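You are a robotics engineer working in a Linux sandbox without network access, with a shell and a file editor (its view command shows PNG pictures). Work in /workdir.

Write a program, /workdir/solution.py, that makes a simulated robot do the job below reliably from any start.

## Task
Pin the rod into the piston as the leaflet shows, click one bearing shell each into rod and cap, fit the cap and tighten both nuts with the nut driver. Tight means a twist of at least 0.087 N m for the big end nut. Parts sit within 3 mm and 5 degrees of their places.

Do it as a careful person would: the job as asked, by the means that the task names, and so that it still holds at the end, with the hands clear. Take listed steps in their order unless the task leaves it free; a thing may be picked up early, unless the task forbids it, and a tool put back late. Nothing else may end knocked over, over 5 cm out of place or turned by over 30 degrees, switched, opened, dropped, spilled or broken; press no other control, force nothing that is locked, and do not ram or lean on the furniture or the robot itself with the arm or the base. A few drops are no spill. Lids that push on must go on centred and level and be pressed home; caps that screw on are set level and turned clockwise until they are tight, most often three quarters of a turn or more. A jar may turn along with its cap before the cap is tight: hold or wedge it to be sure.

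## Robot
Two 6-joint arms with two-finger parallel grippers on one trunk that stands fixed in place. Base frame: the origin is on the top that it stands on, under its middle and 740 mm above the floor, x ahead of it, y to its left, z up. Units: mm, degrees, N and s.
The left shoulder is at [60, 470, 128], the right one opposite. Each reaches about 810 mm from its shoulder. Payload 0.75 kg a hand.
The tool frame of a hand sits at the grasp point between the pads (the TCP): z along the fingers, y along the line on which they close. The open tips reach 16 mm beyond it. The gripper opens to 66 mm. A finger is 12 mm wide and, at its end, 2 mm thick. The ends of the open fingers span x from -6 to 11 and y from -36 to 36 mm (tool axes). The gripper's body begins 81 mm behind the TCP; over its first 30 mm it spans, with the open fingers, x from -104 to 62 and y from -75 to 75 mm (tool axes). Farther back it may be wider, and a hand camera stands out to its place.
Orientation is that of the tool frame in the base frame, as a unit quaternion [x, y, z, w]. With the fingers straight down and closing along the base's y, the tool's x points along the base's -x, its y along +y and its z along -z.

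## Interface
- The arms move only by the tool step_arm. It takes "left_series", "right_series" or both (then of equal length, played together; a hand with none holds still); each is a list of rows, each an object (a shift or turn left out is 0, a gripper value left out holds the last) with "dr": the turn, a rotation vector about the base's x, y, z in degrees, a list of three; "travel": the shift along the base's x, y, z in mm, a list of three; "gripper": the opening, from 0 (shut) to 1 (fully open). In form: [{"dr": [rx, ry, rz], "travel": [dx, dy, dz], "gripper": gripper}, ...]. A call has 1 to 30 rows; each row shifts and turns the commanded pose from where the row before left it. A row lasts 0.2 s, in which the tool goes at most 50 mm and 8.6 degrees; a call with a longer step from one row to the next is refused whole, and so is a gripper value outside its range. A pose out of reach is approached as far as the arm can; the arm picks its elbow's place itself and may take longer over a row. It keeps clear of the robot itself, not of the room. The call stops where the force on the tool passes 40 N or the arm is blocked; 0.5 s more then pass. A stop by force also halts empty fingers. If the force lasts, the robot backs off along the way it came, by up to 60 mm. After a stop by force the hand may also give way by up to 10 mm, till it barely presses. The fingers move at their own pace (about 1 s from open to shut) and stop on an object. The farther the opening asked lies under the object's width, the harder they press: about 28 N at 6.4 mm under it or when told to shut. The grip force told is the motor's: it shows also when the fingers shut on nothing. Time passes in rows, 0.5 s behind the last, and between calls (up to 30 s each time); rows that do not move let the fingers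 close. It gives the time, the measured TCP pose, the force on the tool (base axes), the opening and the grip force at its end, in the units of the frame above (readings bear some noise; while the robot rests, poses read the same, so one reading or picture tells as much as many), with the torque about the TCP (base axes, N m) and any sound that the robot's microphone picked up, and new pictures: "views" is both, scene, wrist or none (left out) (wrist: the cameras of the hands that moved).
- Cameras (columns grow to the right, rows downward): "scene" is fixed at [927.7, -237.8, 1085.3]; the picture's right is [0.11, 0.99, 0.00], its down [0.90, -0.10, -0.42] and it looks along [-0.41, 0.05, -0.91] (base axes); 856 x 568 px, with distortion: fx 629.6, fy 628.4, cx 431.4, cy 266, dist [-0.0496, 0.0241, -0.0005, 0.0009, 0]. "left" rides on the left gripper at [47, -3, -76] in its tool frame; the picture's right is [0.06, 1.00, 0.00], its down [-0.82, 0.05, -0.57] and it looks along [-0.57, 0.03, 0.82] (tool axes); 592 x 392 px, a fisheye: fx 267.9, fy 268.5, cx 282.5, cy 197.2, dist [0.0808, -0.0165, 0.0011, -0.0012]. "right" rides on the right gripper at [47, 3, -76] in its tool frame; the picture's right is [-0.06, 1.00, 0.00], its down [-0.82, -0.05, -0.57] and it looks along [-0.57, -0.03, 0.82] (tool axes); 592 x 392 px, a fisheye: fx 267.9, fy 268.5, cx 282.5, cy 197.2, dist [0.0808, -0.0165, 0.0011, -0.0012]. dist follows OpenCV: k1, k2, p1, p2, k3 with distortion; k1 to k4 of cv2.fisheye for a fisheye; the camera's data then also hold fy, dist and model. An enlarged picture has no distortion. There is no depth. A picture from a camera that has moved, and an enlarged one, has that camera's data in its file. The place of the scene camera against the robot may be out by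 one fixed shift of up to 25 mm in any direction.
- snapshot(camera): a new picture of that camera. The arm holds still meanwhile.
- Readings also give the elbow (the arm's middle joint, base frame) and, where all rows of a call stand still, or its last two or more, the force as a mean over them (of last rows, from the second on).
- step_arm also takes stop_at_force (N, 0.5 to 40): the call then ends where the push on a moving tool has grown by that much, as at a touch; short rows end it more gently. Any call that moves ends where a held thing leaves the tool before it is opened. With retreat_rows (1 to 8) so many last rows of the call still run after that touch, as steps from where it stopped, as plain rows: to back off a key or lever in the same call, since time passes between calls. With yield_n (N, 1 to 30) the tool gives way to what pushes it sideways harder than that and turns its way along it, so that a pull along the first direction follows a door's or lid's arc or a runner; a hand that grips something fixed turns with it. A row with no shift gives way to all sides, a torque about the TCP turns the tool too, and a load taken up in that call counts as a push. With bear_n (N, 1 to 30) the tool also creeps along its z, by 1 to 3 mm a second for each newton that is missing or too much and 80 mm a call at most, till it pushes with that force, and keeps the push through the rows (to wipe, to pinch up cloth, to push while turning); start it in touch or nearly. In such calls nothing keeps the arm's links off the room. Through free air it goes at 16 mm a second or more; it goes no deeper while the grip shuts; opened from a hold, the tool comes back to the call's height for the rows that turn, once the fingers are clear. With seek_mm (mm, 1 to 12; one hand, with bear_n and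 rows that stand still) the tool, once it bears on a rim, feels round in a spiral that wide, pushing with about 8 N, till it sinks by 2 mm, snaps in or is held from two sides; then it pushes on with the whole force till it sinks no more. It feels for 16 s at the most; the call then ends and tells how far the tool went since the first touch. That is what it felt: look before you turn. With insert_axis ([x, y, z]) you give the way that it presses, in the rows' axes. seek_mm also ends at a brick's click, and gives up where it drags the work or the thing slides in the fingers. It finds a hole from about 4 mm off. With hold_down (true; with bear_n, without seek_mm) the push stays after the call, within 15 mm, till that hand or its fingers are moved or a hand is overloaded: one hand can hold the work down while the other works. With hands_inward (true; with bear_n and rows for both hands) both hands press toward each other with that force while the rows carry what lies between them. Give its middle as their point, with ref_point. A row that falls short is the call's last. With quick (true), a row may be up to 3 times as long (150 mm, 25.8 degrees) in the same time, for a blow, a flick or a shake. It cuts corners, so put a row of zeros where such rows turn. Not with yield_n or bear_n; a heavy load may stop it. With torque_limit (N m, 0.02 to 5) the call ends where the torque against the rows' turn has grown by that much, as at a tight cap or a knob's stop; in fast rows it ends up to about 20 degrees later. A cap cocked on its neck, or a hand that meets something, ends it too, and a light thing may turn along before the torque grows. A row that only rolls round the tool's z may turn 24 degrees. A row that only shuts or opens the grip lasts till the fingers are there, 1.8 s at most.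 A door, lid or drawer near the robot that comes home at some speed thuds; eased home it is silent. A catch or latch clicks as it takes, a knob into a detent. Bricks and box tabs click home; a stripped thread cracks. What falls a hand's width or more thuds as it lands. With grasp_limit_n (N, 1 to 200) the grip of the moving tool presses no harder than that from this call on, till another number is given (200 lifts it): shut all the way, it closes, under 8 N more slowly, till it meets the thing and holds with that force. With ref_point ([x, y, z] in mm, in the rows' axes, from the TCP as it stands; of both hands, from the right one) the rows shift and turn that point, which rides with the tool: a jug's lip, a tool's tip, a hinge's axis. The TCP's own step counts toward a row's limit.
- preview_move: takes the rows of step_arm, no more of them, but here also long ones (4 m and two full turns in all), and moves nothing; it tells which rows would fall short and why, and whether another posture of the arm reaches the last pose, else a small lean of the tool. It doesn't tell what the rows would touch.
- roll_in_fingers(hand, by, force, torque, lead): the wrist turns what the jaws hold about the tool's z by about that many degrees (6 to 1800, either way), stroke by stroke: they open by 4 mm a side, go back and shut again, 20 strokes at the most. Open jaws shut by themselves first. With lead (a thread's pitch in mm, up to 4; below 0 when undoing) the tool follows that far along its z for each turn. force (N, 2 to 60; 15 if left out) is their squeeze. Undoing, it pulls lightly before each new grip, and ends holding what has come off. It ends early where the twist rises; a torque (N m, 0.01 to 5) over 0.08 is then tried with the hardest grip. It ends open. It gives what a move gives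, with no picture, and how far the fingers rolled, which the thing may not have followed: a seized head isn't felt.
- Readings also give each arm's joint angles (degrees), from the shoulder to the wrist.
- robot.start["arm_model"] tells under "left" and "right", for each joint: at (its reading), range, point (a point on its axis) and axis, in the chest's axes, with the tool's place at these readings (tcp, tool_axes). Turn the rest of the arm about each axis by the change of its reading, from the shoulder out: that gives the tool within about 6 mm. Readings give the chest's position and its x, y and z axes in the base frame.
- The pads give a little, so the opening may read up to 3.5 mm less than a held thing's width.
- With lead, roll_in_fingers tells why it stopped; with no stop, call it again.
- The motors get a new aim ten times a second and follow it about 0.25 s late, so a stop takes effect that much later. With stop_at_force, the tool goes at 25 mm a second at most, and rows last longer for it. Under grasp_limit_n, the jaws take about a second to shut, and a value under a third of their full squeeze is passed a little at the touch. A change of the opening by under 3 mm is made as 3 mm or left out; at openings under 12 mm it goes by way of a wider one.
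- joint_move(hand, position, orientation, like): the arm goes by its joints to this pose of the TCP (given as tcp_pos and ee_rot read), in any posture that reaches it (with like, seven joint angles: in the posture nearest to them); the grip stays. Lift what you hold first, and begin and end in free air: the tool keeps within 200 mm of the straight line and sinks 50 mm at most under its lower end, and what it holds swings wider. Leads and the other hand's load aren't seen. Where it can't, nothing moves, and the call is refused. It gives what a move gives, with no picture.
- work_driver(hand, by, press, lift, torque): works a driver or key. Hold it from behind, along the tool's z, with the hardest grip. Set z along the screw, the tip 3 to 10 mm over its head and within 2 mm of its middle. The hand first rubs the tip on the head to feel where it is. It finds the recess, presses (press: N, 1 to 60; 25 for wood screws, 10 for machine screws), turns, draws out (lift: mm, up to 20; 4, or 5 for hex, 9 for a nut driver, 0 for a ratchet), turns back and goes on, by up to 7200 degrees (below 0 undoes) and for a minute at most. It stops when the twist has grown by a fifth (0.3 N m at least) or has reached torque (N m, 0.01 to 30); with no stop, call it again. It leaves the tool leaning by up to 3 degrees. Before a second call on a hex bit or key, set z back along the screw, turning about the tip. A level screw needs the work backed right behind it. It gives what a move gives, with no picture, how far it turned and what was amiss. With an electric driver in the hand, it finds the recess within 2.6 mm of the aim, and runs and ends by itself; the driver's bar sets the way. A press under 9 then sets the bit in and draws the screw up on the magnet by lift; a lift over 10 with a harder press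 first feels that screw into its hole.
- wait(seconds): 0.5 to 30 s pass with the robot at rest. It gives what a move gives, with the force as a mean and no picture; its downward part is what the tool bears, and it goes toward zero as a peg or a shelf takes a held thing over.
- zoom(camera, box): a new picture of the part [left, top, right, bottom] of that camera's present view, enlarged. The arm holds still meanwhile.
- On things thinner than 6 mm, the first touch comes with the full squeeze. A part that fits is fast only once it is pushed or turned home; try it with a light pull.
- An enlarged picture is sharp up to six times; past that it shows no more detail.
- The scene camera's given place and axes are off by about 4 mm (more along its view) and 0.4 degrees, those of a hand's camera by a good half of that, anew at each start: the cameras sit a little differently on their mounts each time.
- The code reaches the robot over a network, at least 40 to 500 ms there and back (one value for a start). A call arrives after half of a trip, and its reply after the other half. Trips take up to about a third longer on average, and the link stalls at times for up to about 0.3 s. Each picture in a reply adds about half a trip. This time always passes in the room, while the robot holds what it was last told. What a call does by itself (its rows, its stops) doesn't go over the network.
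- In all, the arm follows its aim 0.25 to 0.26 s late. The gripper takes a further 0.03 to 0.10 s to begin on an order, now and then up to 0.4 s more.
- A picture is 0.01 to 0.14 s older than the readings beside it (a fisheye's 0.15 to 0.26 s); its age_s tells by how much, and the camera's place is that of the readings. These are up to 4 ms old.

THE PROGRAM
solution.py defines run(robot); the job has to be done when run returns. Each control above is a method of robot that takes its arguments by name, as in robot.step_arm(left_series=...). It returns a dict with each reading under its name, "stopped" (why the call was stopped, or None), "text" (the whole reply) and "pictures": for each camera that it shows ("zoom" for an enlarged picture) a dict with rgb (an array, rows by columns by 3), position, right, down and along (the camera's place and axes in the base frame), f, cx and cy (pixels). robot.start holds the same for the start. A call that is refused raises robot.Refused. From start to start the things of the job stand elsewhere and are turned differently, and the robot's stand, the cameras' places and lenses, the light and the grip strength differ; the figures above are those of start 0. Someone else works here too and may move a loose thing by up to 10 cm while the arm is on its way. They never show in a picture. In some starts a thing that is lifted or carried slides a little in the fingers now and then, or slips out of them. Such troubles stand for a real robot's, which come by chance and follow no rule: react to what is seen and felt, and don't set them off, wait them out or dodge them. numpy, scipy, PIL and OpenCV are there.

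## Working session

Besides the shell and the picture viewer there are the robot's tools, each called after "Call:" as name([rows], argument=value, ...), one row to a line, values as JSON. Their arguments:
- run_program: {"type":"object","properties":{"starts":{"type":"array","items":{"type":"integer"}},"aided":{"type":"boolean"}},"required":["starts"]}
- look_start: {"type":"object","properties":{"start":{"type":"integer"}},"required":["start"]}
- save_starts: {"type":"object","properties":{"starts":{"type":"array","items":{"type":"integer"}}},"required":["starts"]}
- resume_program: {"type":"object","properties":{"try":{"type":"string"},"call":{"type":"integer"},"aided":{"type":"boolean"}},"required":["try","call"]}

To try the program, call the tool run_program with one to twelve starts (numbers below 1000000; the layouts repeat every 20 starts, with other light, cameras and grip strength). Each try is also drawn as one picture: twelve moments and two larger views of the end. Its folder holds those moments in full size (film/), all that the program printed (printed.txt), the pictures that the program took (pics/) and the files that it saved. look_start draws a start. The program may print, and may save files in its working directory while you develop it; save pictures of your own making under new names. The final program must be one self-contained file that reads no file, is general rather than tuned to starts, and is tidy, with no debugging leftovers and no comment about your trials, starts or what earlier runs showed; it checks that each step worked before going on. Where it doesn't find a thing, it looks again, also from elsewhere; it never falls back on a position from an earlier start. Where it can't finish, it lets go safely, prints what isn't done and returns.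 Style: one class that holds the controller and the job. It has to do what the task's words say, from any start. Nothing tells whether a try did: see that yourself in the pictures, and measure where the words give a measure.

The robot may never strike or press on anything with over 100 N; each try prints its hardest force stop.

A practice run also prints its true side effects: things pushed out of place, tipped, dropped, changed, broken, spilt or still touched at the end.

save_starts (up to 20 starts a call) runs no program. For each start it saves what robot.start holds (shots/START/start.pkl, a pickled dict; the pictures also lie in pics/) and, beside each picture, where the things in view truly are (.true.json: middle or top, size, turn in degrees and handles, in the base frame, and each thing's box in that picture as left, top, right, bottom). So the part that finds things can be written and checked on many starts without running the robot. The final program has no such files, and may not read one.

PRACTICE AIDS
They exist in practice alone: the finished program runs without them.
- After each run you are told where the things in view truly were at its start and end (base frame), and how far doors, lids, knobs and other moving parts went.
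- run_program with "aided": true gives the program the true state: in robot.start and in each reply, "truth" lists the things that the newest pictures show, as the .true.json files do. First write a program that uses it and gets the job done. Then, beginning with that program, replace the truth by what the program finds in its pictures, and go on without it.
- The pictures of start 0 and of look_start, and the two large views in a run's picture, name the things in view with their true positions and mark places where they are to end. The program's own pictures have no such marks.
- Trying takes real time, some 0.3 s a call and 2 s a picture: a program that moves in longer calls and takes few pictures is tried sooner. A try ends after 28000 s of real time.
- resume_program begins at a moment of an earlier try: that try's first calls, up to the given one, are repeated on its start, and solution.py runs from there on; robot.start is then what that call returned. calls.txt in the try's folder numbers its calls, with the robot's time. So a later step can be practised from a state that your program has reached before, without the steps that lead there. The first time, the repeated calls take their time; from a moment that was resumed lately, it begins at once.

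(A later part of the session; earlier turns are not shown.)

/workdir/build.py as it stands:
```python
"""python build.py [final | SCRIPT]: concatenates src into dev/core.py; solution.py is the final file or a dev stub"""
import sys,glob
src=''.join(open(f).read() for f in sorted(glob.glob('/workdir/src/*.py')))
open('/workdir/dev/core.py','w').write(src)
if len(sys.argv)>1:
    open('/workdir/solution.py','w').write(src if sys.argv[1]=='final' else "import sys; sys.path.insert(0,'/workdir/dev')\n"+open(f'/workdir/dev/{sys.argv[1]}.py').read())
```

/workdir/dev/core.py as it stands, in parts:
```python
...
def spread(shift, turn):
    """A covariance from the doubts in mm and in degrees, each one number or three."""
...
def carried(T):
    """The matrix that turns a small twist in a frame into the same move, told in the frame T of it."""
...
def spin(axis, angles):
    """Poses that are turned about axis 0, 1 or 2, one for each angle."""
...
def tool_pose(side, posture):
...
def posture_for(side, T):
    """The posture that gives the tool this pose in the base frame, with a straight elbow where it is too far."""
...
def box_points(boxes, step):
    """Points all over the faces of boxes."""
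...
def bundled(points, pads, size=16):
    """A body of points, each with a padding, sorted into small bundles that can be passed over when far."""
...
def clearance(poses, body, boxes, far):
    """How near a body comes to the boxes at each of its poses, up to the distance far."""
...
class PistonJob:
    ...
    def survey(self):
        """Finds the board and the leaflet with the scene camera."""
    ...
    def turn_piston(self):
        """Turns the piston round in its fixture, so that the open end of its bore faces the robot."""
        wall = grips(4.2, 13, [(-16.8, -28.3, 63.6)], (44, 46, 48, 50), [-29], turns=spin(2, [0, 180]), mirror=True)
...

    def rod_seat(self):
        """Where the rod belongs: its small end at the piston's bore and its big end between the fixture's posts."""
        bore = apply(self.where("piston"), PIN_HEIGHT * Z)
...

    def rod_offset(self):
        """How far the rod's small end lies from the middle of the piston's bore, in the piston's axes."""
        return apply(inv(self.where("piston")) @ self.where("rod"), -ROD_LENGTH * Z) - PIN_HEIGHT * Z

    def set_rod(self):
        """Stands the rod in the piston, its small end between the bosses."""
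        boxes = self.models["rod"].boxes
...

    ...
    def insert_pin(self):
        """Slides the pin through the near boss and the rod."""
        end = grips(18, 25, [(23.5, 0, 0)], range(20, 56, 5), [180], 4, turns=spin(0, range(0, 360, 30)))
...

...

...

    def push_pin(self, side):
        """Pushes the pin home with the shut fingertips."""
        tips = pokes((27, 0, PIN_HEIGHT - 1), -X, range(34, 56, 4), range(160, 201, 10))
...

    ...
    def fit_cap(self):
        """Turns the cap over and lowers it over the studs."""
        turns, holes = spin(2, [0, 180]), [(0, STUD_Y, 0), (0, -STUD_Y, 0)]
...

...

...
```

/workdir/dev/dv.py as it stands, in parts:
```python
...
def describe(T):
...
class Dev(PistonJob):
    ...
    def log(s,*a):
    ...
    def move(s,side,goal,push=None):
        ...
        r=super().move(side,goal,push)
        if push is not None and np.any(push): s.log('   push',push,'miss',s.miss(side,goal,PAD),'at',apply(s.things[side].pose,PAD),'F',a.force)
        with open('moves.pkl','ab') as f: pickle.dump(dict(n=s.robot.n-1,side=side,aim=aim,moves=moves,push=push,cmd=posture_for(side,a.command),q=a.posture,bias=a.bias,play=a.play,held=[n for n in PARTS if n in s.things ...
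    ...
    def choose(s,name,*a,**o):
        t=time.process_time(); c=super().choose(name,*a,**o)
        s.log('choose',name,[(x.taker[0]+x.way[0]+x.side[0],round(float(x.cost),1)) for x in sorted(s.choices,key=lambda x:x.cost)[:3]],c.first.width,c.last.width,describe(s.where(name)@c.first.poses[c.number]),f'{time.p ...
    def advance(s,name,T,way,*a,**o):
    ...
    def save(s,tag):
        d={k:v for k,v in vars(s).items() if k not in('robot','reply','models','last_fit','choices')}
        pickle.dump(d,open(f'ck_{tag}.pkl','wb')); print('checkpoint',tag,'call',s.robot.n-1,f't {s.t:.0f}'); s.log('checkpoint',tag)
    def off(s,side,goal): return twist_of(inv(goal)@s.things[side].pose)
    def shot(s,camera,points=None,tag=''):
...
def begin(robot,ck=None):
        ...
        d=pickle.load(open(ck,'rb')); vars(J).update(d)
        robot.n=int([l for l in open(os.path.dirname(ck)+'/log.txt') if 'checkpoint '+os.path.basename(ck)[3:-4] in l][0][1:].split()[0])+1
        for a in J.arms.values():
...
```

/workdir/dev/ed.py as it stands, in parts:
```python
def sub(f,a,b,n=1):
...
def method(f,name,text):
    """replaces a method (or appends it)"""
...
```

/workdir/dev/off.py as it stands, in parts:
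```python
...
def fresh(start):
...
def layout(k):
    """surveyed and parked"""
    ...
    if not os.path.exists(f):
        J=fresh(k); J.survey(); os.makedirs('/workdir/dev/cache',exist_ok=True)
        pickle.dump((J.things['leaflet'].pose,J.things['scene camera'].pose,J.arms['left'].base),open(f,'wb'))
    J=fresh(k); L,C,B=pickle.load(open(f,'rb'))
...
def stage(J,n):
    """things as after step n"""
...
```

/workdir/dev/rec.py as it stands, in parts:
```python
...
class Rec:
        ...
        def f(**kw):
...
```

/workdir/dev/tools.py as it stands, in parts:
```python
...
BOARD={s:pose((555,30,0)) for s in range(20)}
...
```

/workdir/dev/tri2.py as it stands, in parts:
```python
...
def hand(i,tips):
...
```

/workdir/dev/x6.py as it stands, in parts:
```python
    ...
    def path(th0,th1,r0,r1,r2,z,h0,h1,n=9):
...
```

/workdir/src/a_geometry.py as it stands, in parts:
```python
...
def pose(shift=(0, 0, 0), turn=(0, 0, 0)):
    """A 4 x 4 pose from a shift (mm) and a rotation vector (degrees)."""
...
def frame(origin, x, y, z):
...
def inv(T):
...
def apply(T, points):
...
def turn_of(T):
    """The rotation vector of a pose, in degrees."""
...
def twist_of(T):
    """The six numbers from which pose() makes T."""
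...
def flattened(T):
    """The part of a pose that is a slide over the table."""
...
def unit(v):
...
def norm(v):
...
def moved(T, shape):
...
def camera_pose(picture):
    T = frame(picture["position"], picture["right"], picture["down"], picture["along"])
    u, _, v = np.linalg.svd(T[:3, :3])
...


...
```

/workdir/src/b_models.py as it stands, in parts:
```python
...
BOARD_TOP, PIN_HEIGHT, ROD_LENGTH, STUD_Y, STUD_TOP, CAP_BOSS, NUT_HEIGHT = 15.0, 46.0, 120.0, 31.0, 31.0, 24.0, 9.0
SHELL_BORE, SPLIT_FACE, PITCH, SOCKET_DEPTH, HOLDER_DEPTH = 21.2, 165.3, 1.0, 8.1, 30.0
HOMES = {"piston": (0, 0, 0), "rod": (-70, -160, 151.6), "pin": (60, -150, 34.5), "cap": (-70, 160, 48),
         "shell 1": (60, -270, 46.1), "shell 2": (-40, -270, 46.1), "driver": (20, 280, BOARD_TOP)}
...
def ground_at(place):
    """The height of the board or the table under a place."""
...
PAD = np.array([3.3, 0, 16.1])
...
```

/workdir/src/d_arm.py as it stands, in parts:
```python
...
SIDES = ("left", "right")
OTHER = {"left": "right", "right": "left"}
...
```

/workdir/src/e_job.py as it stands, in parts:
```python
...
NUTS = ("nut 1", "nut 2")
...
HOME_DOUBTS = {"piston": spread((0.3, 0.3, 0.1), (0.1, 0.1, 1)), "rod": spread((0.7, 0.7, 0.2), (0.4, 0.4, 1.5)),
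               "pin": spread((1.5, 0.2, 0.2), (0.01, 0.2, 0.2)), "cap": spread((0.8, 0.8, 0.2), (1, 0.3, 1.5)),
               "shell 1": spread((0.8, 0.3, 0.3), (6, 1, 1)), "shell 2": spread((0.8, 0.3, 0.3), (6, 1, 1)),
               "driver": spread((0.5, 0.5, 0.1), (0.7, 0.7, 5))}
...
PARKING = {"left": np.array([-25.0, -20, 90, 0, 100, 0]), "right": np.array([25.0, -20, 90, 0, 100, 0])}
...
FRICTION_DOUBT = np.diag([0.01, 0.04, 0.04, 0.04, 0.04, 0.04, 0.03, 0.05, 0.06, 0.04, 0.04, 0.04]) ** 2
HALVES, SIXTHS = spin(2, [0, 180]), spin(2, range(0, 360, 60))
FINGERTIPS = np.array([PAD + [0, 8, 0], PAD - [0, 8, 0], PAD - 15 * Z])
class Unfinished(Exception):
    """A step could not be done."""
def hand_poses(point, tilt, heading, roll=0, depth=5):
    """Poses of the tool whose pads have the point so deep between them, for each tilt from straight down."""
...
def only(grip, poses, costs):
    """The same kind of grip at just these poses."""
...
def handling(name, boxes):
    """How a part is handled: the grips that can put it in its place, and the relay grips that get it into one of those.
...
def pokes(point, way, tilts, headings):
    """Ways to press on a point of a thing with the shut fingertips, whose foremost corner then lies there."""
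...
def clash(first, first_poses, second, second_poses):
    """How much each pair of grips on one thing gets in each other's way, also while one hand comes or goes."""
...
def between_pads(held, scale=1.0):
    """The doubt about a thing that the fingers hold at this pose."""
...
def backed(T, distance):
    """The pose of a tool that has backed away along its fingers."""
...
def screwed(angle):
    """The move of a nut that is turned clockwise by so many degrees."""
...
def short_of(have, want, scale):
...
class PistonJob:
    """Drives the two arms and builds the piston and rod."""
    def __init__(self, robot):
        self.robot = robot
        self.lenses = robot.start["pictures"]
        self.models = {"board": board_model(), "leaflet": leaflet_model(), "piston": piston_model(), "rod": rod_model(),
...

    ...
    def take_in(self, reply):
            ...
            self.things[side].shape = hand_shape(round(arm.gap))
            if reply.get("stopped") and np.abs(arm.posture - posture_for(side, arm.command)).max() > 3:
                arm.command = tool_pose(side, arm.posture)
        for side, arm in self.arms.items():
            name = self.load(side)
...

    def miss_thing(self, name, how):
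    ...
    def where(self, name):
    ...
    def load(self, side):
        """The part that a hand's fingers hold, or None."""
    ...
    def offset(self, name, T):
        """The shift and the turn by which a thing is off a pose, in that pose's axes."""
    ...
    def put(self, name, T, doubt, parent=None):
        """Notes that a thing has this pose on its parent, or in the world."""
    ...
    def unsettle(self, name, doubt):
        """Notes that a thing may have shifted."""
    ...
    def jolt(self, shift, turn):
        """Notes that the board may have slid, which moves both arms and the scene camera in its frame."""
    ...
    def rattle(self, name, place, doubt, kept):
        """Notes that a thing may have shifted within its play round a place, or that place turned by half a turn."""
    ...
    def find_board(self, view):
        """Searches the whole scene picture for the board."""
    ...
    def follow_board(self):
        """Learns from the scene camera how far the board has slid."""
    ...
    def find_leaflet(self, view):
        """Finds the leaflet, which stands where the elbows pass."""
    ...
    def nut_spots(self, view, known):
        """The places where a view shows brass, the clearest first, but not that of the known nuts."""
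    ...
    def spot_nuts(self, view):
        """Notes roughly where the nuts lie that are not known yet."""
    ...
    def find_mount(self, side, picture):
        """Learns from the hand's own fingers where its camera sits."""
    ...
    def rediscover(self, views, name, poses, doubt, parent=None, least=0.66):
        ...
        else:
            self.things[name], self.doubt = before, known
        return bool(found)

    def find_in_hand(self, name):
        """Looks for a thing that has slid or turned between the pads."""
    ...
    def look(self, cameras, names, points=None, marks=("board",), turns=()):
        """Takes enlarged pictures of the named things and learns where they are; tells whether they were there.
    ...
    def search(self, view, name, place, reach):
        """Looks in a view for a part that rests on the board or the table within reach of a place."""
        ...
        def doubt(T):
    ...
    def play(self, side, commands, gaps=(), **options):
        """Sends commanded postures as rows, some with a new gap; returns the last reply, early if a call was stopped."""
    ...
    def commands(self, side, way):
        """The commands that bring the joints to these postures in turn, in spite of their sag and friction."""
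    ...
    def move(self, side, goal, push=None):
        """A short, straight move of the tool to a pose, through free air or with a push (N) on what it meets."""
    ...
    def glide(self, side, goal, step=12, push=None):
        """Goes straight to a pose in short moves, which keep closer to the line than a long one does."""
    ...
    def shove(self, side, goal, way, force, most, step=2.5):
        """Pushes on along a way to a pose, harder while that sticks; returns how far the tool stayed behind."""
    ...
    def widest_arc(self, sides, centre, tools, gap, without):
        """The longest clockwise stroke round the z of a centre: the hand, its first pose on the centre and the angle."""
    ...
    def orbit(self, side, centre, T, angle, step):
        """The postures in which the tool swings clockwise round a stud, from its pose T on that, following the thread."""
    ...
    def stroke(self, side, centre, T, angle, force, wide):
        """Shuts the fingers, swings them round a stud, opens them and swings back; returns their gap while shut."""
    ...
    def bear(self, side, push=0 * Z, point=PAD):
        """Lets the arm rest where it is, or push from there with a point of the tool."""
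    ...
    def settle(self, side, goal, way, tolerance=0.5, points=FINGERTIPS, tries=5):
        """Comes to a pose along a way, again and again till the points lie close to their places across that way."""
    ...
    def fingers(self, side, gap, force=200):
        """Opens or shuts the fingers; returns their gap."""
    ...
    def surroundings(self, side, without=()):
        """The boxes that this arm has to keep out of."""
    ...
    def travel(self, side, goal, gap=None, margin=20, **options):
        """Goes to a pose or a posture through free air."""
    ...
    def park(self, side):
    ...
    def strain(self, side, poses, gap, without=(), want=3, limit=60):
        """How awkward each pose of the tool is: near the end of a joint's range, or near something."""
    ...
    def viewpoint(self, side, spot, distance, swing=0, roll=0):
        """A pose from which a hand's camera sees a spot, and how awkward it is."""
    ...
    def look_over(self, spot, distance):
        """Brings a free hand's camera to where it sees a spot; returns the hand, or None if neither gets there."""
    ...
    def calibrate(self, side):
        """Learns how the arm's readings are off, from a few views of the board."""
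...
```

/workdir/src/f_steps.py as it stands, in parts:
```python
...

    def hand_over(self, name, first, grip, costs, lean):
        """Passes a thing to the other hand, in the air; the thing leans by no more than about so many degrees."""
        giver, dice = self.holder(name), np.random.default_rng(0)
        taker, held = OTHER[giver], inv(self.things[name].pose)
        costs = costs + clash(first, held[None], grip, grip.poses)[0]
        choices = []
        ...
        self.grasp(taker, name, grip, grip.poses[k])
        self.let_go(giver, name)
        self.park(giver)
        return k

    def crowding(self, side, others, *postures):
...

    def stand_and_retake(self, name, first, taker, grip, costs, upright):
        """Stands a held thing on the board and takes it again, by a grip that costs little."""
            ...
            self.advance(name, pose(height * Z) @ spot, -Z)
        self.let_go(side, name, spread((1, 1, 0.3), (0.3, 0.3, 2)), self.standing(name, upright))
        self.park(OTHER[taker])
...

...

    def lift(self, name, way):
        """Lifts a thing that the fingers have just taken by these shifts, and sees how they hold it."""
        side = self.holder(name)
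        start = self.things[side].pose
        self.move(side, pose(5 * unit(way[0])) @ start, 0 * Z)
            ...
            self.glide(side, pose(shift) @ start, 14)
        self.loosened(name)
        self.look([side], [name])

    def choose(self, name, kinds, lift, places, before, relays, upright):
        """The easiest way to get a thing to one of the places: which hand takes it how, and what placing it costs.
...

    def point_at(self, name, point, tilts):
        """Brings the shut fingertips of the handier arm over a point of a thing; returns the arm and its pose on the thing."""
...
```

```bash
cd /workdir/dev; python - <<'E'
from ed import *
sub('e','''            if reply.get("stopped") and np.abs(arm.posture - posture_for(side, arm.command)).max() > 3:
                arm.command = tool_pose(side, arm.posture)
''','')
sub('dv',""",'F',a.force)""",""",'F',r[side+'_ft_force'])""")
method('f','grasp','''
    def grasp(self, side, name, grip, T):
        """Comes up to a thing, looks at it and shuts the fingers on it; T is the tool's pose in the thing's frame."""
        self.travel(side, backed(self.where(name) @ T, 40), gap=grip.gap)
        self.arms[side].grip = grip
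        self.expect(name, self.look([side], [name]) or self.look([side, "scene"], [name]))
        self.move(side, backed(self.where(name) @ T, 16))
        self.look([side], [name])
        goal = self.where(name) @ T
        if grip.gap - grip.width < 10:
            self.settle(side, backed(goal, 11), goal[:3, 2], 0.8)
            self.move(side, backed(goal, 6))
        self.settle(side, goal, goal[:3, 2], 0.8)
        if abs(self.fingers(side, 0, grip.force) - grip.width + 1.5) > 2.8:
            self.unsettle(name, spread(1.5, 2))
            raise Unfinished(f"the fingers missed the {name}")
        pads = pose(PAD - grip.depth * Z)
        slip = twist_of(inv(goal @ pads) @ self.things[side].pose @ pads) * [1, 0, 1, 0.5, 1, 0]
        held = inv(T @ pads @ pose(*slip.reshape(2, 3)) @ inv(pads))
        self.put(name, held, between_pads(held), side)
        self.reweigh(side)

    def expect(self, name, seen):
        """Breaks a step off if a thing was not seen where it should be."""
        if not seen:
            self.miss_thing(name, "is not where it should be")
''')
method('f','reweigh','''
    def reweigh(self, side):
        """Notes that the arm will sag differently now that it has taken or left a thing."""
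        arm = self.arms[side]
        arm.friction_doubt = arm.friction_doubt + FRICTION_DOUBT
''')
method('f','let_go','''
    def let_go(self, name, doubt, place=None, parent=None):
        """Lets go of a thing, which stays where it is or settles at a place on its new parent."""
        side = self.holder(name)
        if place is None:
            place = inv(self.where(parent)) @ self.where(name)
        self.put(name, place, doubt, parent)
        self.draw_back(side)

    def draw_back(self, side):
        """Opens the fingers and backs away along them."""
        self.bear(side)
        self.fingers(side, self.arms[side].grip.gap)
        self.reweigh(side)
        self.move(side, backed(self.things[side].pose, 35))
        self.arms[side].grip = None
''')
sub('f','''    def hand_over(self, name, first, grip, costs, lean):
        """Passes a thing to the other hand, in the air; the thing leans by no more than about so many degrees."""
        giver, dice = self.holder(name), np.random.default_rng(0)
        taker, held = OTHER[giver], inv(self.things[name].pose)
        costs = costs + clash(first, held[None], grip, grip.poses)[0]''','''    def hand_over(self, name, grip, costs):
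        """Passes a thing in the air to the other hand, which takes it by a grip that costs little."""
        giver, dice, lean = self.holder(name), np.random.default_rng(0), self.handling[name].lean
        taker, held = OTHER[giver], inv(self.things[name].pose)
        costs = costs + clash(self.arms[giver].grip, held[None], grip, grip.poses)[0]''')
sub('f','''        self.let_go(giver, name)
        self.park(giver)
        return k
''','''        self.draw_back(giver)
        self.park(giver)
        self.expect(name, self.look([taker], [name]) or self.look([taker, "scene"], [name]))
        return k
''')
method('f','stand_and_retake','''
    def free_spots(self, name, upright):
        """Poses in which a held thing could be put down on the board, and how awkward each is."""
        side, dice = self.holder(name), np.random.default_rng(0)
        spots = spin(2, dice.uniform(0, 360, 3000)) @ upright
        spots[:, :3, 3] += dice.uniform((-128, -298, BOARD_TOP), (88, 298, BOARD_TOP), (3000, 3))
        body = bundled(box_points(self.models[name].boxes, 9), 0.0)
        cost = short_of(clearance(spots, body, self.surroundings(side, (OTHER[side], "ground")), 25), 25, 3)
        spots, cost = spots[cost < 12], cost[cost < 12]
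        held = only(self.arms[side].grip, inv(self.things[name].pose)[None], [0.0])
        cost += self.grip_costs(side, name, held, spots, [25 * Z])[:, 0]
        good = np.argsort(cost)[:200]
        return spots[good], cost[good]

    def put_down(self, name, spot, upright):
        """Lowers a held thing onto the board and lets go of it."""
        side = self.holder(name)
        self.travel(side, self.tool_for(name, pose(25 * Z) @ spot))
        self.look([side], [name])
        for height in (7, -1):
            self.advance(name, pose(height * Z) @ spot, -Z)
        C = carried(pose(turn=turn_of(spot)))
        place = flattened(self.where(name) @ inv(upright)) @ pose(BOARD_TOP * Z) @ upright
        self.let_go(name, C @ spread((1, 1, 0.3), (0.3, 0.3, 2)) @ C.T, place)

    def stand_and_retake(self, name, taker, grip, costs):
        """Stands a held thing on the board and takes it again, by a grip that costs little."""
        upright, few = self.handling[name].upright, np.argsort(costs)[:6]
        spots, cost = self.free_spots(name, upright)
        cost = cost[:, None] + self.grip_costs(taker, name, only(grip, grip.poses[few], costs[few]), spots, [25 * Z])
        if cost.min() > 60:
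            raise Unfinished(f"there is no place to stand the {name}")
        i, k = np.unravel_index(cost.argmin(), cost.shape)
        self.put_down(name, spots[i], upright)
        self.park(OTHER[taker])
        self.grasp(taker, name, grip, grip.poses[few[k]])
        self.lift(name, [25 * Z])
        return few[k]
''')
method('f','standing','''
''')
sub('f','''        self.loosened(name)
        self.look([side], [name])

    def choose''','''        self.loosened(name)
        self.expect(name, self.look([side], [name]) or self.look([side, "scene"], [name]))

    def choose''')
method('f','choose','''
    def choose(self, name, lift, places, before):
        """The easiest way to get a thing to one of the places: which hand takes it how, and what placing it costs.

        The shifts of lift lead it off its place, those of before off the new one.
        """
        how, holder, choices = self.handling[name], self.holder(name), []
        final, relays = list(itertools.product(SIDES, how.final)), list(itertools.product(SIDES, how.relays))
        if holder:
            grip = self.arms[holder].grip
            relays = [(holder, only(grip, inv(self.things[name].pose)[None], np.zeros(1)))]
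            final += relays * any(grip is kind for kind in how.final)
        taking = {(side, id(grip)): grip.costs if holder else self.grip_costs(side, name, grip, [self.where(name)], lift)[0]
                  for side, grip in (relays if holder else final + relays)}
        for side, grip in final:
            placing = self.grip_costs(side, name, grip, places, before)
            options = [("direct", side, grip, placing.min(0))] * ((side, id(grip)) in taking)
            for taker, relay in relays:
                if how.upright is not None:
                    options.append(("stand", taker, relay, placing.min() + (8 if taker == side else 12)))
                elif taker != side:
                    i, j = np.argsort(taking[taker, id(relay)])[:24], np.argsort(placing.min(0))[:24]
                    passing = np.full(len(relay.poses), np.inf)
                    passing[i] = (placing.min(0)[j] + clash(relay, relay.poses[i], grip, grip.poses[j])).min(1) + 5
                    options.append(("pass", taker, relay, passing))
            for way, taker, first, cost in options:
                cost = cost + taking[taker, id(first)]
                choices.append(Record(way=way, taker=taker, first=first, number=cost.argmin(), cost=cost.min(), side=side,
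                                      last=grip, placing=placing))
        return min(choices, key=lambda choice: choice.cost)
''')
method('f','fetch','''
    def fetch(self, name, lift, places, before):
        """Gets a thing into a hand that can bring it to one of the places; returns the hand and the place's number."""
        if name in self.lost:
            self.locate(name)
        plan = self.choose(name, lift, places, before)
        if plan.cost > 60:
            raise Unfinished(f"no hand can bring the {name} to its place")
        k = plan.number
        self.park(OTHER[plan.taker])
        if not self.holder(name):
            self.grasp(plan.taker, name, plan.first, plan.first.poses[k])
            self.lift(name, lift)
        if plan.way == "stand":
            k = self.stand_and_retake(name, plan.side, plan.last, plan.placing.min(0))
        elif plan.way == "pass":
            k = self.hand_over(name, plan.last, plan.placing.min(0))
        return plan.side, plan.placing[:, k].argmin()

    def locate(self, name):
        """Finds a part that is not where it was, or whose place is known only roughly."""
        if self.holder(name):
            found = self.find_in_hand(name)
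        elif name in NUTS:
            found = any(self.inspect(name, place) for place in self.nut_places(name))
        else:
            found = self.look(["scene"], [name])
        if not found:
            raise Unfinished(f"the {name} is not to be found")
        self.lost.discard(name)

    def inspect(self, name, place):
        """Looks for a small part from close by."""
        side = self.look_over(place, 80)
        box = box_points(np.array([(-30, 30, -30, 30, 0, 15)]), 999)
        return side and self.search(self.view(side, place + box), name, place, 16)

    def nut_places(self, name):
        """The places where a nut may be: where it was, and then wherever brass shows in ever more views."""
        others = [other for other in NUTS if other != name and other in self.things]
        if name in self.things:
            place = self.where(name)[:3, 3]
            yield np.r_[place[:2], ground_at(place)]
        for side in SIDES:
            self.park(side)
        yield from self.nut_spots(self.view("scene"), others)[:3]
        for y, x in itertools.product((-90, 90, -260, 260), (-130, 90)):
            side = self.look_over(np.array([x, y, BOARD_TOP]), 190)
            yield from self.nut_spots(self.view(side), others)[:2] if side else ()
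''')
s=open('../src/f_steps.py').read().replace('\n\n\n    def lift','\n\n    def lift').replace('\n\n\n    def lift','\n\n    def lift'); open('../src/f_steps.py','w').write(s)
E
cat > ../src/g_leaflet.py <<'E'

    # ------------------------------------------------------------ the steps of the leaflet

    def check(self, holds, complaint):
        if not holds:
            raise Unfinished(complaint)

    def turn_piston(self):
        """Turns the piston round in its fixture, so that the open end of its bore faces the robot."""
        seat, way = HALVES[1], [20 * Z, 56 * Z - 54 * X]
        side, _ = self.fetch("piston", way if norm(self.where("piston")[:2, 3]) < 20 else [25 * Z], [seat], way)
        self.travel(side, self.tool_for("piston", pose(way[1]) @ seat))
        self.look([side], ["piston"])
        self.glide(side, self.tool_for("piston", pose(24 * Z) @ seat))
        for _ in range(5):
            self.look([side, "scene"], ["piston"])
            self.bring("piston", pose(16.5 * Z) @ seat, -Z, [(0, 20, 15), (0, -20, 15)], 0.5)
            if all(self.advance("piston", pose(height * Z) @ seat, -Z) < 2.5 for height in (11, 5, -1)):
                break
            self.advance("piston", pose(22 * Z) @ seat, Z)
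            self.loosened("piston")
        else:
            raise Unfinished("the piston does not go into its fixture")
        self.let_go("piston", spread((0.6, 0.6, 0.4), (0.4, 0.4, 2)), seat)
        self.expect("piston", self.look([side, "scene"], ["piston"]))
        shift, turn = self.offset("piston", seat)
        self.check(norm(shift) < 2.5 and norm(turn) < 4, "the piston does not sit in its fixture")

    def rod_seat(self):
        """Where the rod belongs: its small end at the piston's bore and its big end between the fixture's posts."""
        bore = apply(self.where("piston"), PIN_HEIGHT * Z)
        up = unit((PIN_HEIGHT + ROD_LENGTH) * Z - bore)
        across = unit(np.cross(up, 2 * X - self.where("piston")[:3, 0]))
        return frame(bore + ROD_LENGTH * up, np.cross(across, up), across, up)

    def rod_offset(self):
        """How far the rod's small end lies from the middle of the piston's bore, in the piston's axes."""
        return apply(inv(self.where("piston")) @ self.where("rod"), -ROD_LENGTH * Z) - PIN_HEIGHT * Z

    def set_rod(self):
        """Stands the rod in the piston, its small end between the bosses."""
        small_end = [(0, 8, -133), (0, -8, -133)]
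        side, k = self.fetch("rod", [42 * Z], self.rod_seat() @ HALVES, [42 * Z])

        def above(height):
            return pose(height * Z) @ self.rod_seat() @ HALVES[k]

        self.travel(side, self.tool_for("rod", above(44)))
        for _ in range(5):
            self.look([side, "scene"], ["rod", "piston"])
            self.bring("rod", above(35), -Z, small_end)
            if all(self.advance("rod", above(height), -Z) < 2.5 for height in (27, 19, 12, 5)):
                break
            self.advance("rod", above(40), Z)
            self.loosened("rod")
        else:
            raise Unfinished("the rod does not go into the piston")
        for attempt in range(5):
            self.look([side], ["rod", "piston"])
            self.bring("rod", above(2), -Z, small_end, 0.4)
            self.advance("rod", above(-1.5), -Z)
            self.bear(side)
            self.look([side], ["rod", "piston"])
            if abs(self.rod_offset()[1]) < 0.6 or attempt == 4:
                break
            self.advance("rod", above(5), Z)
        self.let_go("rod", spread(0.5, 0.4))
        self.expect("rod", self.look([side, "scene"], ["rod", "piston"]))
        self.check(norm(self.rod_offset()[1:]) < 1.8, "the rod's small end is off the piston's bore")

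    def insert_pin(self):
        """Slides the pin through the near boss and the rod."""
        rolls, before = pose(PIN_HEIGHT * Z) @ spin(0, range(0, 360, 5)), [-46 * X, 10 * Z - 52 * X]
        side, k = self.fetch("pin", [25 * Z], self.where("piston") @ pose(15 * X) @ rolls, before)

        def out_by(distance):
            return self.where("piston") @ pose(distance * X) @ rolls[k]

        self.travel(side, self.tool_for("pin", pose(before[1]) @ out_by(15)))
        for _ in range(6):
            self.look([side, "scene"], ["pin", "piston", "rod"])
            self.move(side, self.tool_for("pin", out_by(62)))
            self.look([side], ["pin", "piston"])
            self.bring("pin", out_by(58.5), X, [-28 * X])
            if self.feed("pin", [out_by(d) for d in (56, 53.5, 50)], X, (0, 1, 3)):
                if self.feed("pin", [out_by(d) for d in (45, 41, 37, 33, 27, 21, 15)], X, (0, 2, 4, 6, 8)):
                    break
            self.glide(side, self.tool_for("pin", out_by(64)), 6)
            self.loosened("pin")
            self.jolt(0.5, 0.1)
        else:
            raise Unfinished("the pin does not go into its bore")
        out = self.offset("pin", out_by(0))[0, 0]
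        self.let_go("pin", spread((3, 0.1, 0.1), 0.1), pose(out * X) @ rolls[k], "piston")

    def push_pin(self):
        """Pushes the pin home with the shut fingertips."""
        tips = pokes((27, 0, PIN_HEIGHT - 1), -X, range(34, 56, 4), range(160, 201, 10))
        side, T = self.handier({side: self.grip_costs(side, "piston", tips, [self.where("piston")], [-24 * X])[0]
                                for side in SIDES}, tips.poses)
        self.fingers(side, 0)
        self.travel(side, self.where("piston") @ pose((self.things["pin"].pose[0, 3] + 10) * X) @ T)
        for attempt in range(5):
            seen = self.look([side], ["pin", "piston"])
            out = self.things["pin"].pose[0, 3]
            if attempt and seen and out < 1.4:
                return
            self.settle(side, self.where("piston") @ pose((max(out, 0) + 2) * X) @ T, X, 0.8)
            out = self.shove(side, self.where("piston") @ T, X, 3, 11)
            self.bear(side)
            self.move(side, self.where("piston") @ pose((out + 13) * X) @ T)
            self.put("pin", pose((out + 0.7, 0, PIN_HEIGHT)), spread((2, 0.1, 0.1), 0.1), "piston")
            self.unsettle("piston", spread((0.5, 0.5, 0.05), (0.1, 0.1, 1)))
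            self.jolt(0.5, 0.1)
        raise Unfinished("the pin does not go home")

    def rattle_rod(self, kept):
        """Notes that the pinned rod, and the cap on it, may have shifted in their play; kept is what is still known."""
        self.rattle("rod", pose(SPLIT_FACE * Z), spread((0.9, 0.9, 0.15), (0.4, 0.4, 0.8)), kept)
        if self.things["cap"].parent == "rod":
            self.rattle("cap", pose(0.2 * Z) @ spin(0, 180), spread((0.25, 0.25, 0.3), (0.4, 0.2, 0.3)), kept)

    def fit_shell(self, name, host):
        """Clicks a bearing shell into the rod or the cap."""
        if host == "rod":
            self.rattle_rod(0.3)
        if self.things[name].parent != host or not self.lies_in(name, 2.5, 7):
            self.lay_shell(name, host)
            self.check(self.lies_in(name, 2.5, 7), f"the {name} lies askew in the {host}")
        clicked = self.press_shell(name, host)
        self.check(self.lies_in(name, 2.5, 4.5) if clicked else self.lies_in(name, 0.5, 2),
                   f"the {name} does not click into the {host}")
        self.rattle(name, np.eye(4), spread(0.15, 0.3), 0.3)

    def lies_in(self, name, shift, turn):
        """Whether a shell lies so near its place in its bore."""
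        offsets = np.array([self.offset(name, self.where(self.things[name].parent) @ T) for T in HALVES])
        return (np.linalg.norm(offsets, axis=2) < [shift, turn]).all(1).any()

    def lay_shell(self, name, host):
        side, k = self.fetch(name, [25 * Z], self.where(host) @ pose(6 * Z) @ HALVES, [36 * Z])

        def above(height):
            return self.where(host) @ pose(height * Z) @ HALVES[k]

        self.travel(side, self.tool_for(name, above(42)))
        self.look([side, "scene"], [name, host])
        self.glide(side, self.tool_for(name, above(20)))
        self.expect(name, self.look([side], [name, host]) or self.look([side, "scene"], [name]))
        self.bring(name, above(12), -Z, [(0, 20, -10), (0, -20, -10)])
        self.advance(name, above(6), -Z)
        self.let_go(name, spread((1, 0.2, 0.5), (4, 1, 1)), pose(0.6 * Z) @ HALVES[k], host)
        self.expect(name, self.look([side, "scene"], [name, host]))

    def press_shell(self, name, host):
        """Presses a shell down into its bore, harder and harder; tells whether it clicked."""
        side, T = self.point_at(host, (0, 0, -SHELL_BORE), range(15, 61, 5))
        self.look([side], [host])
        self.settle(side, pose(3 * Z) @ self.where(host) @ T, -Z, 0.8)
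        clicks = self.clicks
        for force in (0, 8, 14, 19, 24, 29):
            if self.move(side, pose(-1 * Z) @ self.where(host) @ T, -force * Z)["stopped"] or self.clicks > clicks:
                break
        self.bear(side)
        self.move(side, pose(20 * Z) @ self.where(host) @ T)
        self.unsettle(name, spread(0.6, 1.5))
        self.unsettle(host, spread((0.5, 0.5, 0.1), 0.3))
        self.jolt(0.5, 0.1)
        self.expect(name, self.look([side, "scene"], [name, host]))
        return self.clicks > clicks

    def fit_cap(self):
        """Turns the cap over and lowers it over the studs."""
        seats, holes = spin(0, 180) @ HALVES, [(0, STUD_Y, 0), (0, -STUD_Y, 0)]
        on_studs = self.things["cap"].parent == "rod"
        side, k = self.fetch("cap", [(40 if on_studs else 30) * Z], self.where("rod") @ pose(5 * Z) @ seats, [35 * Z])

        def above(height):
            return self.where("rod") @ pose(height * Z) @ seats[k]

        def height():
            return apply(inv(self.where("rod")) @ self.where("cap"), holes)[:, 2].max()

        self.travel(side, self.tool_for("cap", above(STUD_TOP + 18)))
        for _ in range(6):
            self.rattle_rod(0.7)
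            self.look([side, "scene"], ["cap", "rod"])
            self.move(side, self.tool_for("cap", above(STUD_TOP + 8)))
            self.look([side], ["cap", "rod"])
            self.bring("cap", above(STUD_TOP + 2), -Z, holes, 0.45)
            self.advance("cap", above(STUD_TOP - 5), -Z)
            self.loosened("cap")
            if self.look([side, "scene"], ["cap", "rod"]) and height() < STUD_TOP - 2.5:
                break
            self.advance("cap", above(STUD_TOP + 8), Z)
            self.loosened("cap")
        else:
            raise Unfinished("the cap does not go over the studs")
        self.feed("cap", [above(height) for height in (20, 14, 8, 1)], -Z, (0, 2, 4))
        self.let_go("cap", spread((0.3, 0.3, 2), (1, 0.5, 0.5)), seats[k], "rod")
        self.expect("cap", self.look([side, "scene"], ["cap", "rod"]))
        self.check(height() < 2.5, "the cap does not sit on the rod")

    def stud(self, end, height=0):
        """The frame on the stud at the rod's end towards y (end 1) or away from it (-1), so far above the split face."""
        T = self.where("rod")
        return T @ spin(2, 180 * (T[0, 0] < 0)) @ pose((0, end * STUD_Y, height))

    def height(self, name):
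        """How far above the rod's split face a thing is."""
        return self.offset(name, self.where("rod"))[0, 2]

    def on_stud(self, name, end, height, doubt):
        """Notes that a thing stands upright on a stud, turned as it is."""
        yaw = flattened(inv(self.stud(end)) @ self.where(name))[:3, :3]
        self.put(name, inv(self.where("rod")) @ self.stud(end, height) @ frame(0 * Z, *yaw.T), doubt, "rod")

    def look_at_stud(self, cameras, end, names, kept=0.7, turns=()):
        """Looks at the named things on or over a stud."""
        self.rattle_rod(kept)
        box = box_points(np.array([(-20, 20, -22, 22, -5, 125 if "driver" in names else 46)]), 999)
        return self.look(cameras, [*names, "cap"], apply(self.stud(end) @ pose(-8 * end * Y), box), ("board", "rod"), turns)

    def start_nut(self, name, end):
        """Sets a nut on a stud and gives it its first part of a turn with the fingers."""
        if self.things.get(name) is None or self.things[name].parent is None:
            self.lost.add(name)
        side, _ = self.fetch(name, [20 * Z], self.stud(end, STUD_TOP) @ spin(2, range(0, 60, 10)), [15 * Z])
        _, T, angle = self.widest_arc([side], self.stud(end, STUD_TOP), [inv(self.things[name].pose)], 18, ["rod"])
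        yaw = flattened(T @ self.things[name].pose)[:3, :3]

        def above(height):
            return self.stud(end, STUD_TOP + height) @ frame(0 * Z, *yaw.T) @ spin(2, -0.15 * angle)

        self.travel(side, self.tool_for(name, above(14)))
        self.look_at_stud([side], end, [name])
        for _ in range(6):
            self.move(side, self.tool_for(name, above(6)))
            self.expect(name, self.look_at_stud([side, "scene"], end, [name]))
            self.bring(name, above(2.5), -Z, [(0, 0, 0)], 0.45)
            self.advance(name, above(-2), -Z)
            self.loosened(name)
            seen = self.look_at_stud([side, "scene"], end, [name])
            shift = self.offset(name, above(0))[0]
            if seen and shift[2] < -0.3 and norm(shift[:2]) < 1.5:
                break
        else:
            raise Unfinished(f"the {name} does not take to its stud")
        T = inv(self.stud(end)) @ self.tool_for(name, above(-1.5))
        self.play(side, self.commands(side, self.orbit(side, self.stud(end), T, 0.8 * angle, 4.5)))
        self.on_stud(name, end, STUD_TOP - 1.2, spread((0.1, 0.1, 0.4), (0.2, 0.2, 5)))
        self.draw_back(side)
        self.expect(name, self.look_at_stud([side, "scene"], end, [name], 0.3, (0, -20, 20)))

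    def fetch_driver(self, places):
        """Takes the driver out of its holder or off a nut."""
        on_nut = self.things["driver"].parent == "rod"
        return self.fetch("driver", [(18 if on_nut else 38) * Z], places, [15 * Z])

    def seat_driver(self, name, end):
        """Stands the driver on a nut."""
        sockets = spin(2, 30) @ SIXTHS
        side, k = self.fetch_driver(self.where(name) @ sockets)

        def above(height):
            return self.where(name) @ pose((NUT_HEIGHT + height) * Z) @ sockets[k]

        def sinks(depth):
            self.advance("driver", above(-depth), -Z)
            self.loosened("driver")
            seen = self.look_at_stud([side, "scene"], end, ["driver"])
            return seen and self.offset("driver", above(-depth))[0, 2] < 2.6

        self.travel(side, self.tool_for("driver", above(13)))
        self.look_at_stud([side, "scene"], end, ["driver"], 0.3)
        for _ in range(8):
            self.move(side, self.tool_for("driver", above(5)))
            self.unsettle(name, spread((0.05, 0.05, 0.1), (0, 0, 4)))
            self.look_at_stud([side, "scene"], end, [name, "driver"], 0.7, (0, -20, 20))
            self.bring("driver", above(1.8), -Z, [(0, 0, 0)], 0.35)
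            if sinks(4.5) and sinks(SOCKET_DEPTH + 1):
                break
        else:
            self.move(side, self.tool_for("driver", above(13)))
            raise Unfinished(f"the driver does not go onto the {name}")
        self.on_stud("driver", end, self.height(name) + NUT_HEIGHT - SOCKET_DEPTH, spread((0.15, 0.15, 0.4), (0.3, 0.3, 3)))
        self.draw_back(side)

    def tighten(self, name, end):
        """Turns the driver on a nut, stroke by stroke, till the nut sits on the cap and the handle slips in the fingers.

        The squeeze of the fingers sets the twist at which it slips.
        """
        if self.things["driver"].parent != "rod" or norm(self.offset("driver", self.stud(end))[0, :2]) > 5:
            self.seat_driver(name, end)
        tools = hand_poses((0, 0, 55), range(50, 71, 5), 0, 0, 9)
        side, T, arc = self.widest_arc(SIDES, self.stud(end, CAP_BOSS + 4), tools, 44, ["driver"])
        self.park(OTHER[side])

        def centre():
            return self.stud(end, self.height("driver"))

        def turn(angle, count):
            """Makes so many strokes; returns by how much the driver stayed behind them, up to a sixth of a turn."""
            for _ in range(count):
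                self.expect("driver", self.stroke(side, centre(), T, angle, TWIST_GRIP, 44) > 24)
                self.things["driver"].pose = self.things["driver"].pose @ screwed(angle)
            expected = self.where("driver")
            self.on_stud("driver", end, self.height("driver"), spread((0.15, 0.15, 0.15 + 0.05 * count), (0.3, 0.3, 7)))
            self.jolt(0.6, 0.1)
            self.expect("driver", self.look_at_stud([side, "scene"], end, ["driver"], 0.5, (0, 20, 40) * bool(count)))
            return (self.offset("driver", expected)[1, 2] + 10) % 60 - 10

        self.travel(side, backed(centre() @ T, 35), gap=44)
        self.arms[side].grip = self.handling["driver"].final[0]
        turn(0, 0)
        self.glide(side, centre() @ T)
        stalls = 0
        for _ in range(30):
            left = (self.height("driver") + SOCKET_DEPTH - NUT_HEIGHT - CAP_BOSS) / PITCH * 360
            if left > arc + 90:
                turn(arc, int(np.clip((left - 90) / arc, 1, 4)))
            else:
                stalls = stalls + 1 if turn(min(arc, 40), 1) > min(arc, 40) / 2 else 0
            if stalls == 2:
                break
        self.draw_back(side)
        self.check(stalls == 2, f"the {name} does not get tight")
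        self.put(name, self.things["driver"].pose @ pose((SOCKET_DEPTH - NUT_HEIGHT) * Z, 30 * Z), spread(0.15, (0.2, 0.2, 4)), "rod")

    def stow_driver(self):
        """Puts the driver back into its holder."""
        seats = pose(HOMES["driver"]) @ spin(2, range(0, 360, 15))
        side, k = self.fetch_driver(pose(5 * Z) @ seats)

        def above(height):
            return pose(height * Z) @ seats[k]

        self.travel(side, self.tool_for("driver", above(HOLDER_DEPTH + 14)))
        for _ in range(5):
            self.look([side, "scene"], ["driver"])
            self.move(side, self.tool_for("driver", above(HOLDER_DEPTH + 6)))
            self.look([side], ["driver"])
            self.bring("driver", above(HOLDER_DEPTH + 2), -Z, [(0, 0, 0)])
            if all(self.advance("driver", above(height), -Z) < 2.6 for height in (25, 17, 9, 1)):
                break
            self.glide(side, self.tool_for("driver", above(HOLDER_DEPTH + 8)))
            self.loosened("driver")
        else:
            raise Unfinished("the driver does not go into its holder")
        self.let_go("driver", HOME_DOUBTS["driver"], seats[k])
        self.expect("driver", self.look([side, "scene"], ["driver"]))

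    # ------------------------------------------------------------ the whole job

    def prepare(self):
        """Finds the board, the leaflet and the nuts, and learns how the arms and their cameras are off."""
        view = self.view("scene")
        self.find_board(view)
        self.find_leaflet(view)
        self.spot_nuts(view)
        for side in SIDES:
            self.find_mount(side, self.robot.start["pictures"][side])
            self.park(side)
        for side in SIDES:
            self.calibrate(side)

    def steps(self):
        """What has to be done, in the leaflet's order."""
        yield "finding the parts", self.prepare
        yield "turning the piston's open side to the robot", self.turn_piston
        yield "setting the rod into the piston", self.set_rod
        yield "putting the pin in", self.insert_pin
        yield "pushing the pin home", self.push_pin
        yield "clicking a shell into the rod", functools.partial(self.fit_shell, "shell 2", "rod")
        yield "clicking a shell into the cap", functools.partial(self.fit_shell, "shell 1", "cap")
        yield "fitting the cap", self.fit_cap
        nuts = sorted(NUTS, key=lambda name: -self.where(name)[1, 3] if name in self.things else 0)
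        for step, text in ((self.start_nut, "starting"), (self.tighten, "tightening")):
            for name, end in zip(nuts, (1, -1)):
                yield f"{text} the {name}", functools.partial(step, name, end)
        yield "putting the driver back", self.stow_driver

    def recover(self):
        """Frees the hands after a mishap, and sees whether the board or the leaflet has moved."""
        for side, arm in self.arms.items():
            self.bear(side)
            if arm.grip and not self.load(side):
                self.draw_back(side)
        if "leaflet" in self.things:
            for side in SIDES:
                if not self.load(side):
                    self.park(side)
            self.follow_board()
            self.find_leaflet(self.view("scene"))

    def withdraw(self):
        """Puts down what the hands still hold, and takes them clear."""
        for side in SIDES:
            name = self.load(side)
            if name:
                upright = pose(turn=turn_of(self.where(name)))
                upright[2, 3] = -apply(upright, box_points(self.models[name].boxes, 999))[:, 2].min()
                self.put_down(name, self.free_spots(name, upright)[0][0], upright)
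            self.park(side)

    def attempt(self, step, tries):
        """Does a step, and again after a mishap; returns what went wrong in the end, or None."""
        trouble = None
        for _ in range(tries):
            try:
                if trouble:
                    self.recover()
                return step()
            except (Unfinished, self.robot.Refused) as error:
                trouble = str(error) or "a call was refused"
                print(f"Trouble: {trouble}.")
        return trouble

    def run(self):
        steps = self.steps()
        for text, step in steps:
            if self.attempt(step, 4):
                print("Not done:", ", ".join([text] + [text for text, _ in steps]) + ".")
                break
        else:
            print("The rod is pinned into the piston, both shells and the cap are in, and both nuts are tight.")
        if self.attempt(self.withdraw, 2):
            print("The hands could not be taken clear.")


def run(robot):
    PistonJob(robot).run()
E
python - <<'E'
from ed import *
method('f','point_at','''
    def handier(self, costs, poses):
        """The hand and the pose that cost least, given the costs of the poses for each hand; parks the other hand."""
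        side = min(SIDES, key=lambda side: costs[side].min() + 2 * (norm(self.arms[side].posture - PARKING[side]) < 5))
        self.park(OTHER[side])
        return side, poses[costs[side].argmin()]

    def point_at(self, name, point, tilts):
        """Brings the shut fingertips of the handier arm over a point of a thing; returns the arm and its pose on the thing."""
        poses = pokes(apply(self.where(name), point), -Z, tilts, range(0, 360, 15)).poses
        side, T = self.handier({side: self.strain(side, pose(4 * Z) @ poses, 0, want=4)
                                + self.strain(side, pose(25 * Z) @ poses, 0, want=12) for side in SIDES}, poses)
        self.travel(side, pose(25 * Z) @ T, gap=0)
        return side, inv(self.where(name)) @ T
''')
sub('e','''HALVES, SIXTHS =''','''TWIST_GRIP = 8  # N; on the six-sided handle this carries well over the twist that makes a nut tight
HALVES, SIXTHS =''')
E
grep -n "def recognise" -A12 ../src/e_job.py
```

```text
379:    def recognise(self, views, names, marks=("board",), least=0.6):
380-        """Learns from the views if the named things all show as they should; returns those that do not."""
381-        for name in set(map(self.root, names)):
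382-            self.unsettle(name, spread(0.06, 0.06))
383-        result = self.match(views, names, marks, 6)
384-        if result.share > least:
385-            self.learn(result)
386-        return [name for name in names if result.match.get(name, (0, 0))[0] <= least]
387-
388-    def rediscover(self, views, name, poses, doubt, parent=None, least=0.66):
389-        """Tries these poses for a thing, and takes the best if it shows as it should."""
390-        before, known, found = self.things.get(name), self.doubt.copy(), []
391-        for T in poses:
```

```bash
cd /workdir/dev; python - <<'E'
from ed import *
sub('e','''        before, known, found = self.things.get(name), self.doubt.copy(), []
''','''        things, known, found = dict(self.things), self.doubt.copy(), []
''')
sub('e','''            self.things[name], self.doubt = before, known
''','''            self.things, self.doubt = things, known
''')
sub('f','''        taking = {(side, id(grip)): grip.costs if holder else self.grip_costs(side, name, grip, [self.where(name)], lift)[0]
                  for side, grip in (relays if holder else final + relays)}
''','''        taking = {(side, id(grip)): grip for side, grip in (relays if holder else final + relays)}
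        taking = {key: grip.costs if holder else self.grip_costs(key[0], name, grip, [self.where(name)], lift)[0]
                  for key, grip in taking.items()}
''')
sub('g','''        if self.things.get(name) is None or self.things[name].parent is None:
            self.lost.add(name)
''','''        if name in self.things and self.things[name].parent == "rod":
            side = self.look_over(self.stud(end, STUD_TOP)[:3, 3], 70)
            if self.look_at_stud([side, "scene"] if side else ["scene"], end, [name], 0, (0, -20, 20)):
                return
        if name not in self.things or not self.holder(name):
            self.lost.add(name)
''')
sub('g','''            if left > arc + 90:
                turn(arc, int(np.clip((left - 90) / arc, 1, 4)))
            else:''','''            if left > arc + 90 and not stalls:
                stalls = int(turn(arc, int(np.clip((left - 90) / arc, 1, 4))) > 20)
            else:''')
sub('g','''        if self.things["driver"].parent != "rod" or norm(self.offset("driver", self.stud(end))[0, :2]) > 5:''',
'''        if "driver" in self.lost or self.holder("driver") or norm(self.offset("driver", self.stud(end))[0, :2]) > 5:''')
sub('g','''        self.check(stalls == 2, f"the {name} does not get tight")''','''        self.check(stalls == 2 and left < 500, f"the {name} does not get tight")''')
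sub('dv','''        s.log('choose',name,[(x.taker[0]+x.way[0]+x.side[0],round(float(x.cost),1)) for x in sorted(s.choices,key=lambda x:x.cost)[:3]],c.first.width''','''        s.log('choose',name,c.taker[0]+c.way[0]+c.side[0],round(float(c.cost),1),c.first.width''')
sub('dv','''not in('robot','reply','models','last_fit','choices')}''','''not in('robot','reply','models','last_fit','handling')}''')
sub('dv','''; print('checkpoint',tag,'call',s.robot.n-1,f't {s.t:.0f}'); s.log''','''; s.log''')
sub('dv','''    def off(s,side,goal)''','''    done=0; stop_at=99
    def steps(s):
        for k,(text,step) in enumerate(super().steps()):
            if s.done<=k<s.stop_at: s.log('=== STEP',k,text); yield text,step
    def attempt(s,step,tries):
        def logged():
            try: return step()
            except Exception as e:
                import traceback; s.log('TROUBLE',repr(e),' < '.join(f'{f.name}:{f.lineno}' for f in traceback.extract_tb(e.__traceback__)[::-1][:5])); raise
        r=super().attempt(logged,tries)
        if not r and step!=s.withdraw: s.done+=1; s.save(f's{s.done}')
        return r
    def offset(s,name,T):
        o=super().offset(name,T)
        if norm(o[1])<100: s.log('   offset',name,o.ravel())
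        return o
    def rod_offset(s): o=super().rod_offset(); s.log('   rod offset',o); return o
    def stroke(s,side,centre,T,angle,*a):
        g=super().stroke(side,centre,T,angle,*a); s.log('stroke',angle,'gap',g); return g
    def widest_arc(s,*a):
        r=super().widest_arc(*a); s.log('arc',r[0],describe(r[1]),r[2]); return r
    def follow_board(s):
        b=s.arms['left'].base; super().follow_board(); s.log('follow_board',twist_of(b@inv(s.arms['left'].base)))
    def off(s,side,goal)''')
sub('dv','''if 'checkpoint '+os.path.basename(ck)[3:-4] in l]''','''if l.strip().endswith('checkpoint '+os.path.basename(ck)[3:-4])]''')
sub('off.py' if 0 else 'dev/off.py','''J=fresh(k); J.survey();''','''J=fresh(k); v=J.view('scene'); J.find_board(v); J.find_leaflet(v); J.spot_nuts(v); print([J.where(n)[:3,3] for n in NUTS if n in J.things]);''')
sub('dev/off.py',"pickle.dump((J.things['leaflet'].pose,","pickle.dump((J.where('leaflet'),")
E
cat > full.py <<'E'
from dv import *
def run(robot):
    begin(robot).run()
E
cd ..; python build.py full; cat > /tmp/e3.py <<'E'
import sys; sys.path.insert(0,'/workdir/dev')
from off import *
import json
os.system('rm /workdir/dev/cache/lay0.pkl')
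for k in range(20):
    J=stage(layout(k),6); J.log=lambda *a:0; J.things['rod'].pose=pose(SPLIT_FACE*Z); J.put('cap',spin(0,180),spread(1,1),'rod')
    tr=json.load(open(glob.glob(f'/workdir/shots/{k}/pics/*scene.true.json')[0])); tr=tr['things'] if isinstance(tr,dict) else tr
    nuts=[t for t in tr if 'nut' in t['name'] and 'driver' not in t['name']]
    P=sorted([(apply(inv(BOARD[k]),t.get('middle') or t.get('position')),t.get('turn',0)) for t in nuts],key=lambda p:-p[0][1])
    out=[]
    for (p,y),n,end in zip(P,NUTS,(1,-1)): J.put(n,pose((*p[:2],ground_at(p)),(0,0,17.0*k)),spread(1,1))
    for (p,y),n,end in zip(P,NUTS,(1,-1)):
        c=J.choose(n,[20*Z],J.stud(end,STUD_TOP)@spin(2,range(0,60,10)),[15*Z])
        try: a=J.widest_arc([c.side],J.stud(end,STUD_TOP),[c.last.poses[c.placing.min(0).argmin()]],18,['rod'])[2]
        except Unfinished: a=-1
        v=min(J.viewpoint(s,p,80,w)[1] for s in SIDES for w in (0,-40,40))
        out.append(f'{p[:2].round()} {c.taker[0]}{c.way[0]}{c.side[0]} {c.cost:.0f} arc{a:.0f} v{v:.0f}')
    lift=38
    for n,end in zip(NUTS,(1,-1)):
        J.put(n,pose((0,end*31,30),(0,0,13.0*k)),spread(1,1),'rod')
    for n,end in zip(NUTS,(1,-1)):
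        c=J.choose('driver',[lift*Z],J.where(n)@spin(2,30)@SIXTHS,[15*Z]); lift=18
        J.put('driver',pose((0,end*31,25),(0,0,7.0*k)),spread(1,1),'rod')
        s,T,a=J.widest_arc(SIDES,J.stud(end,CAP_BOSS+4),hand_poses((0,0,55),range(50,71,5),0,0,9),44,['driver'])
        out.append(f'| {c.taker[0]}{c.way[0]}{c.side[0]} {c.cost:.0f} {s[0]}{a:.0f}')
    c=J.choose('driver',[18*Z],pose(5*Z)@pose(HOMES['driver'])@spin(2,range(0,360,15)),[15*Z]); out.append(f'| {c.taker[0]}{c.way[0]}{c.side[0]} {c.cost:.0f}')
    print(k,' '.join(out),flush=True)
E
python /tmp/e3.py
```

```text
[array([-99., 236.,  15.]), array([-162. ,   78.5,   15. ])]Traceback (most recent call last):
  File "/tmp/e3.py", line 9, in <module>
    P=sorted([(apply(inv(BOARD[k]),t.get('middle') or t.get('position')),t.get('turn',0)) for t in nuts],key=lambda p:-p[0][1])
               ~~~~~^^^^^^^^^^^^^^^^^^^^^^^^^^^^^^^^^^^^^^^^^^^^^^^^^^^^
  File "/workdir/dev/core.py", line 38, in apply
    return np.asarray(points, float) @ T[:3, :3].T + T[:3, 3]
           ~~~~~~~~~~~~~~~~~~~~~~~~~~^~~~~~~~~~~~~
ValueError: matmul: Input operand 0 does not have enough dimensions (has 0, gufunc core with signature (n?,k),(k,m?)->(n?,m?) requires 1)
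```

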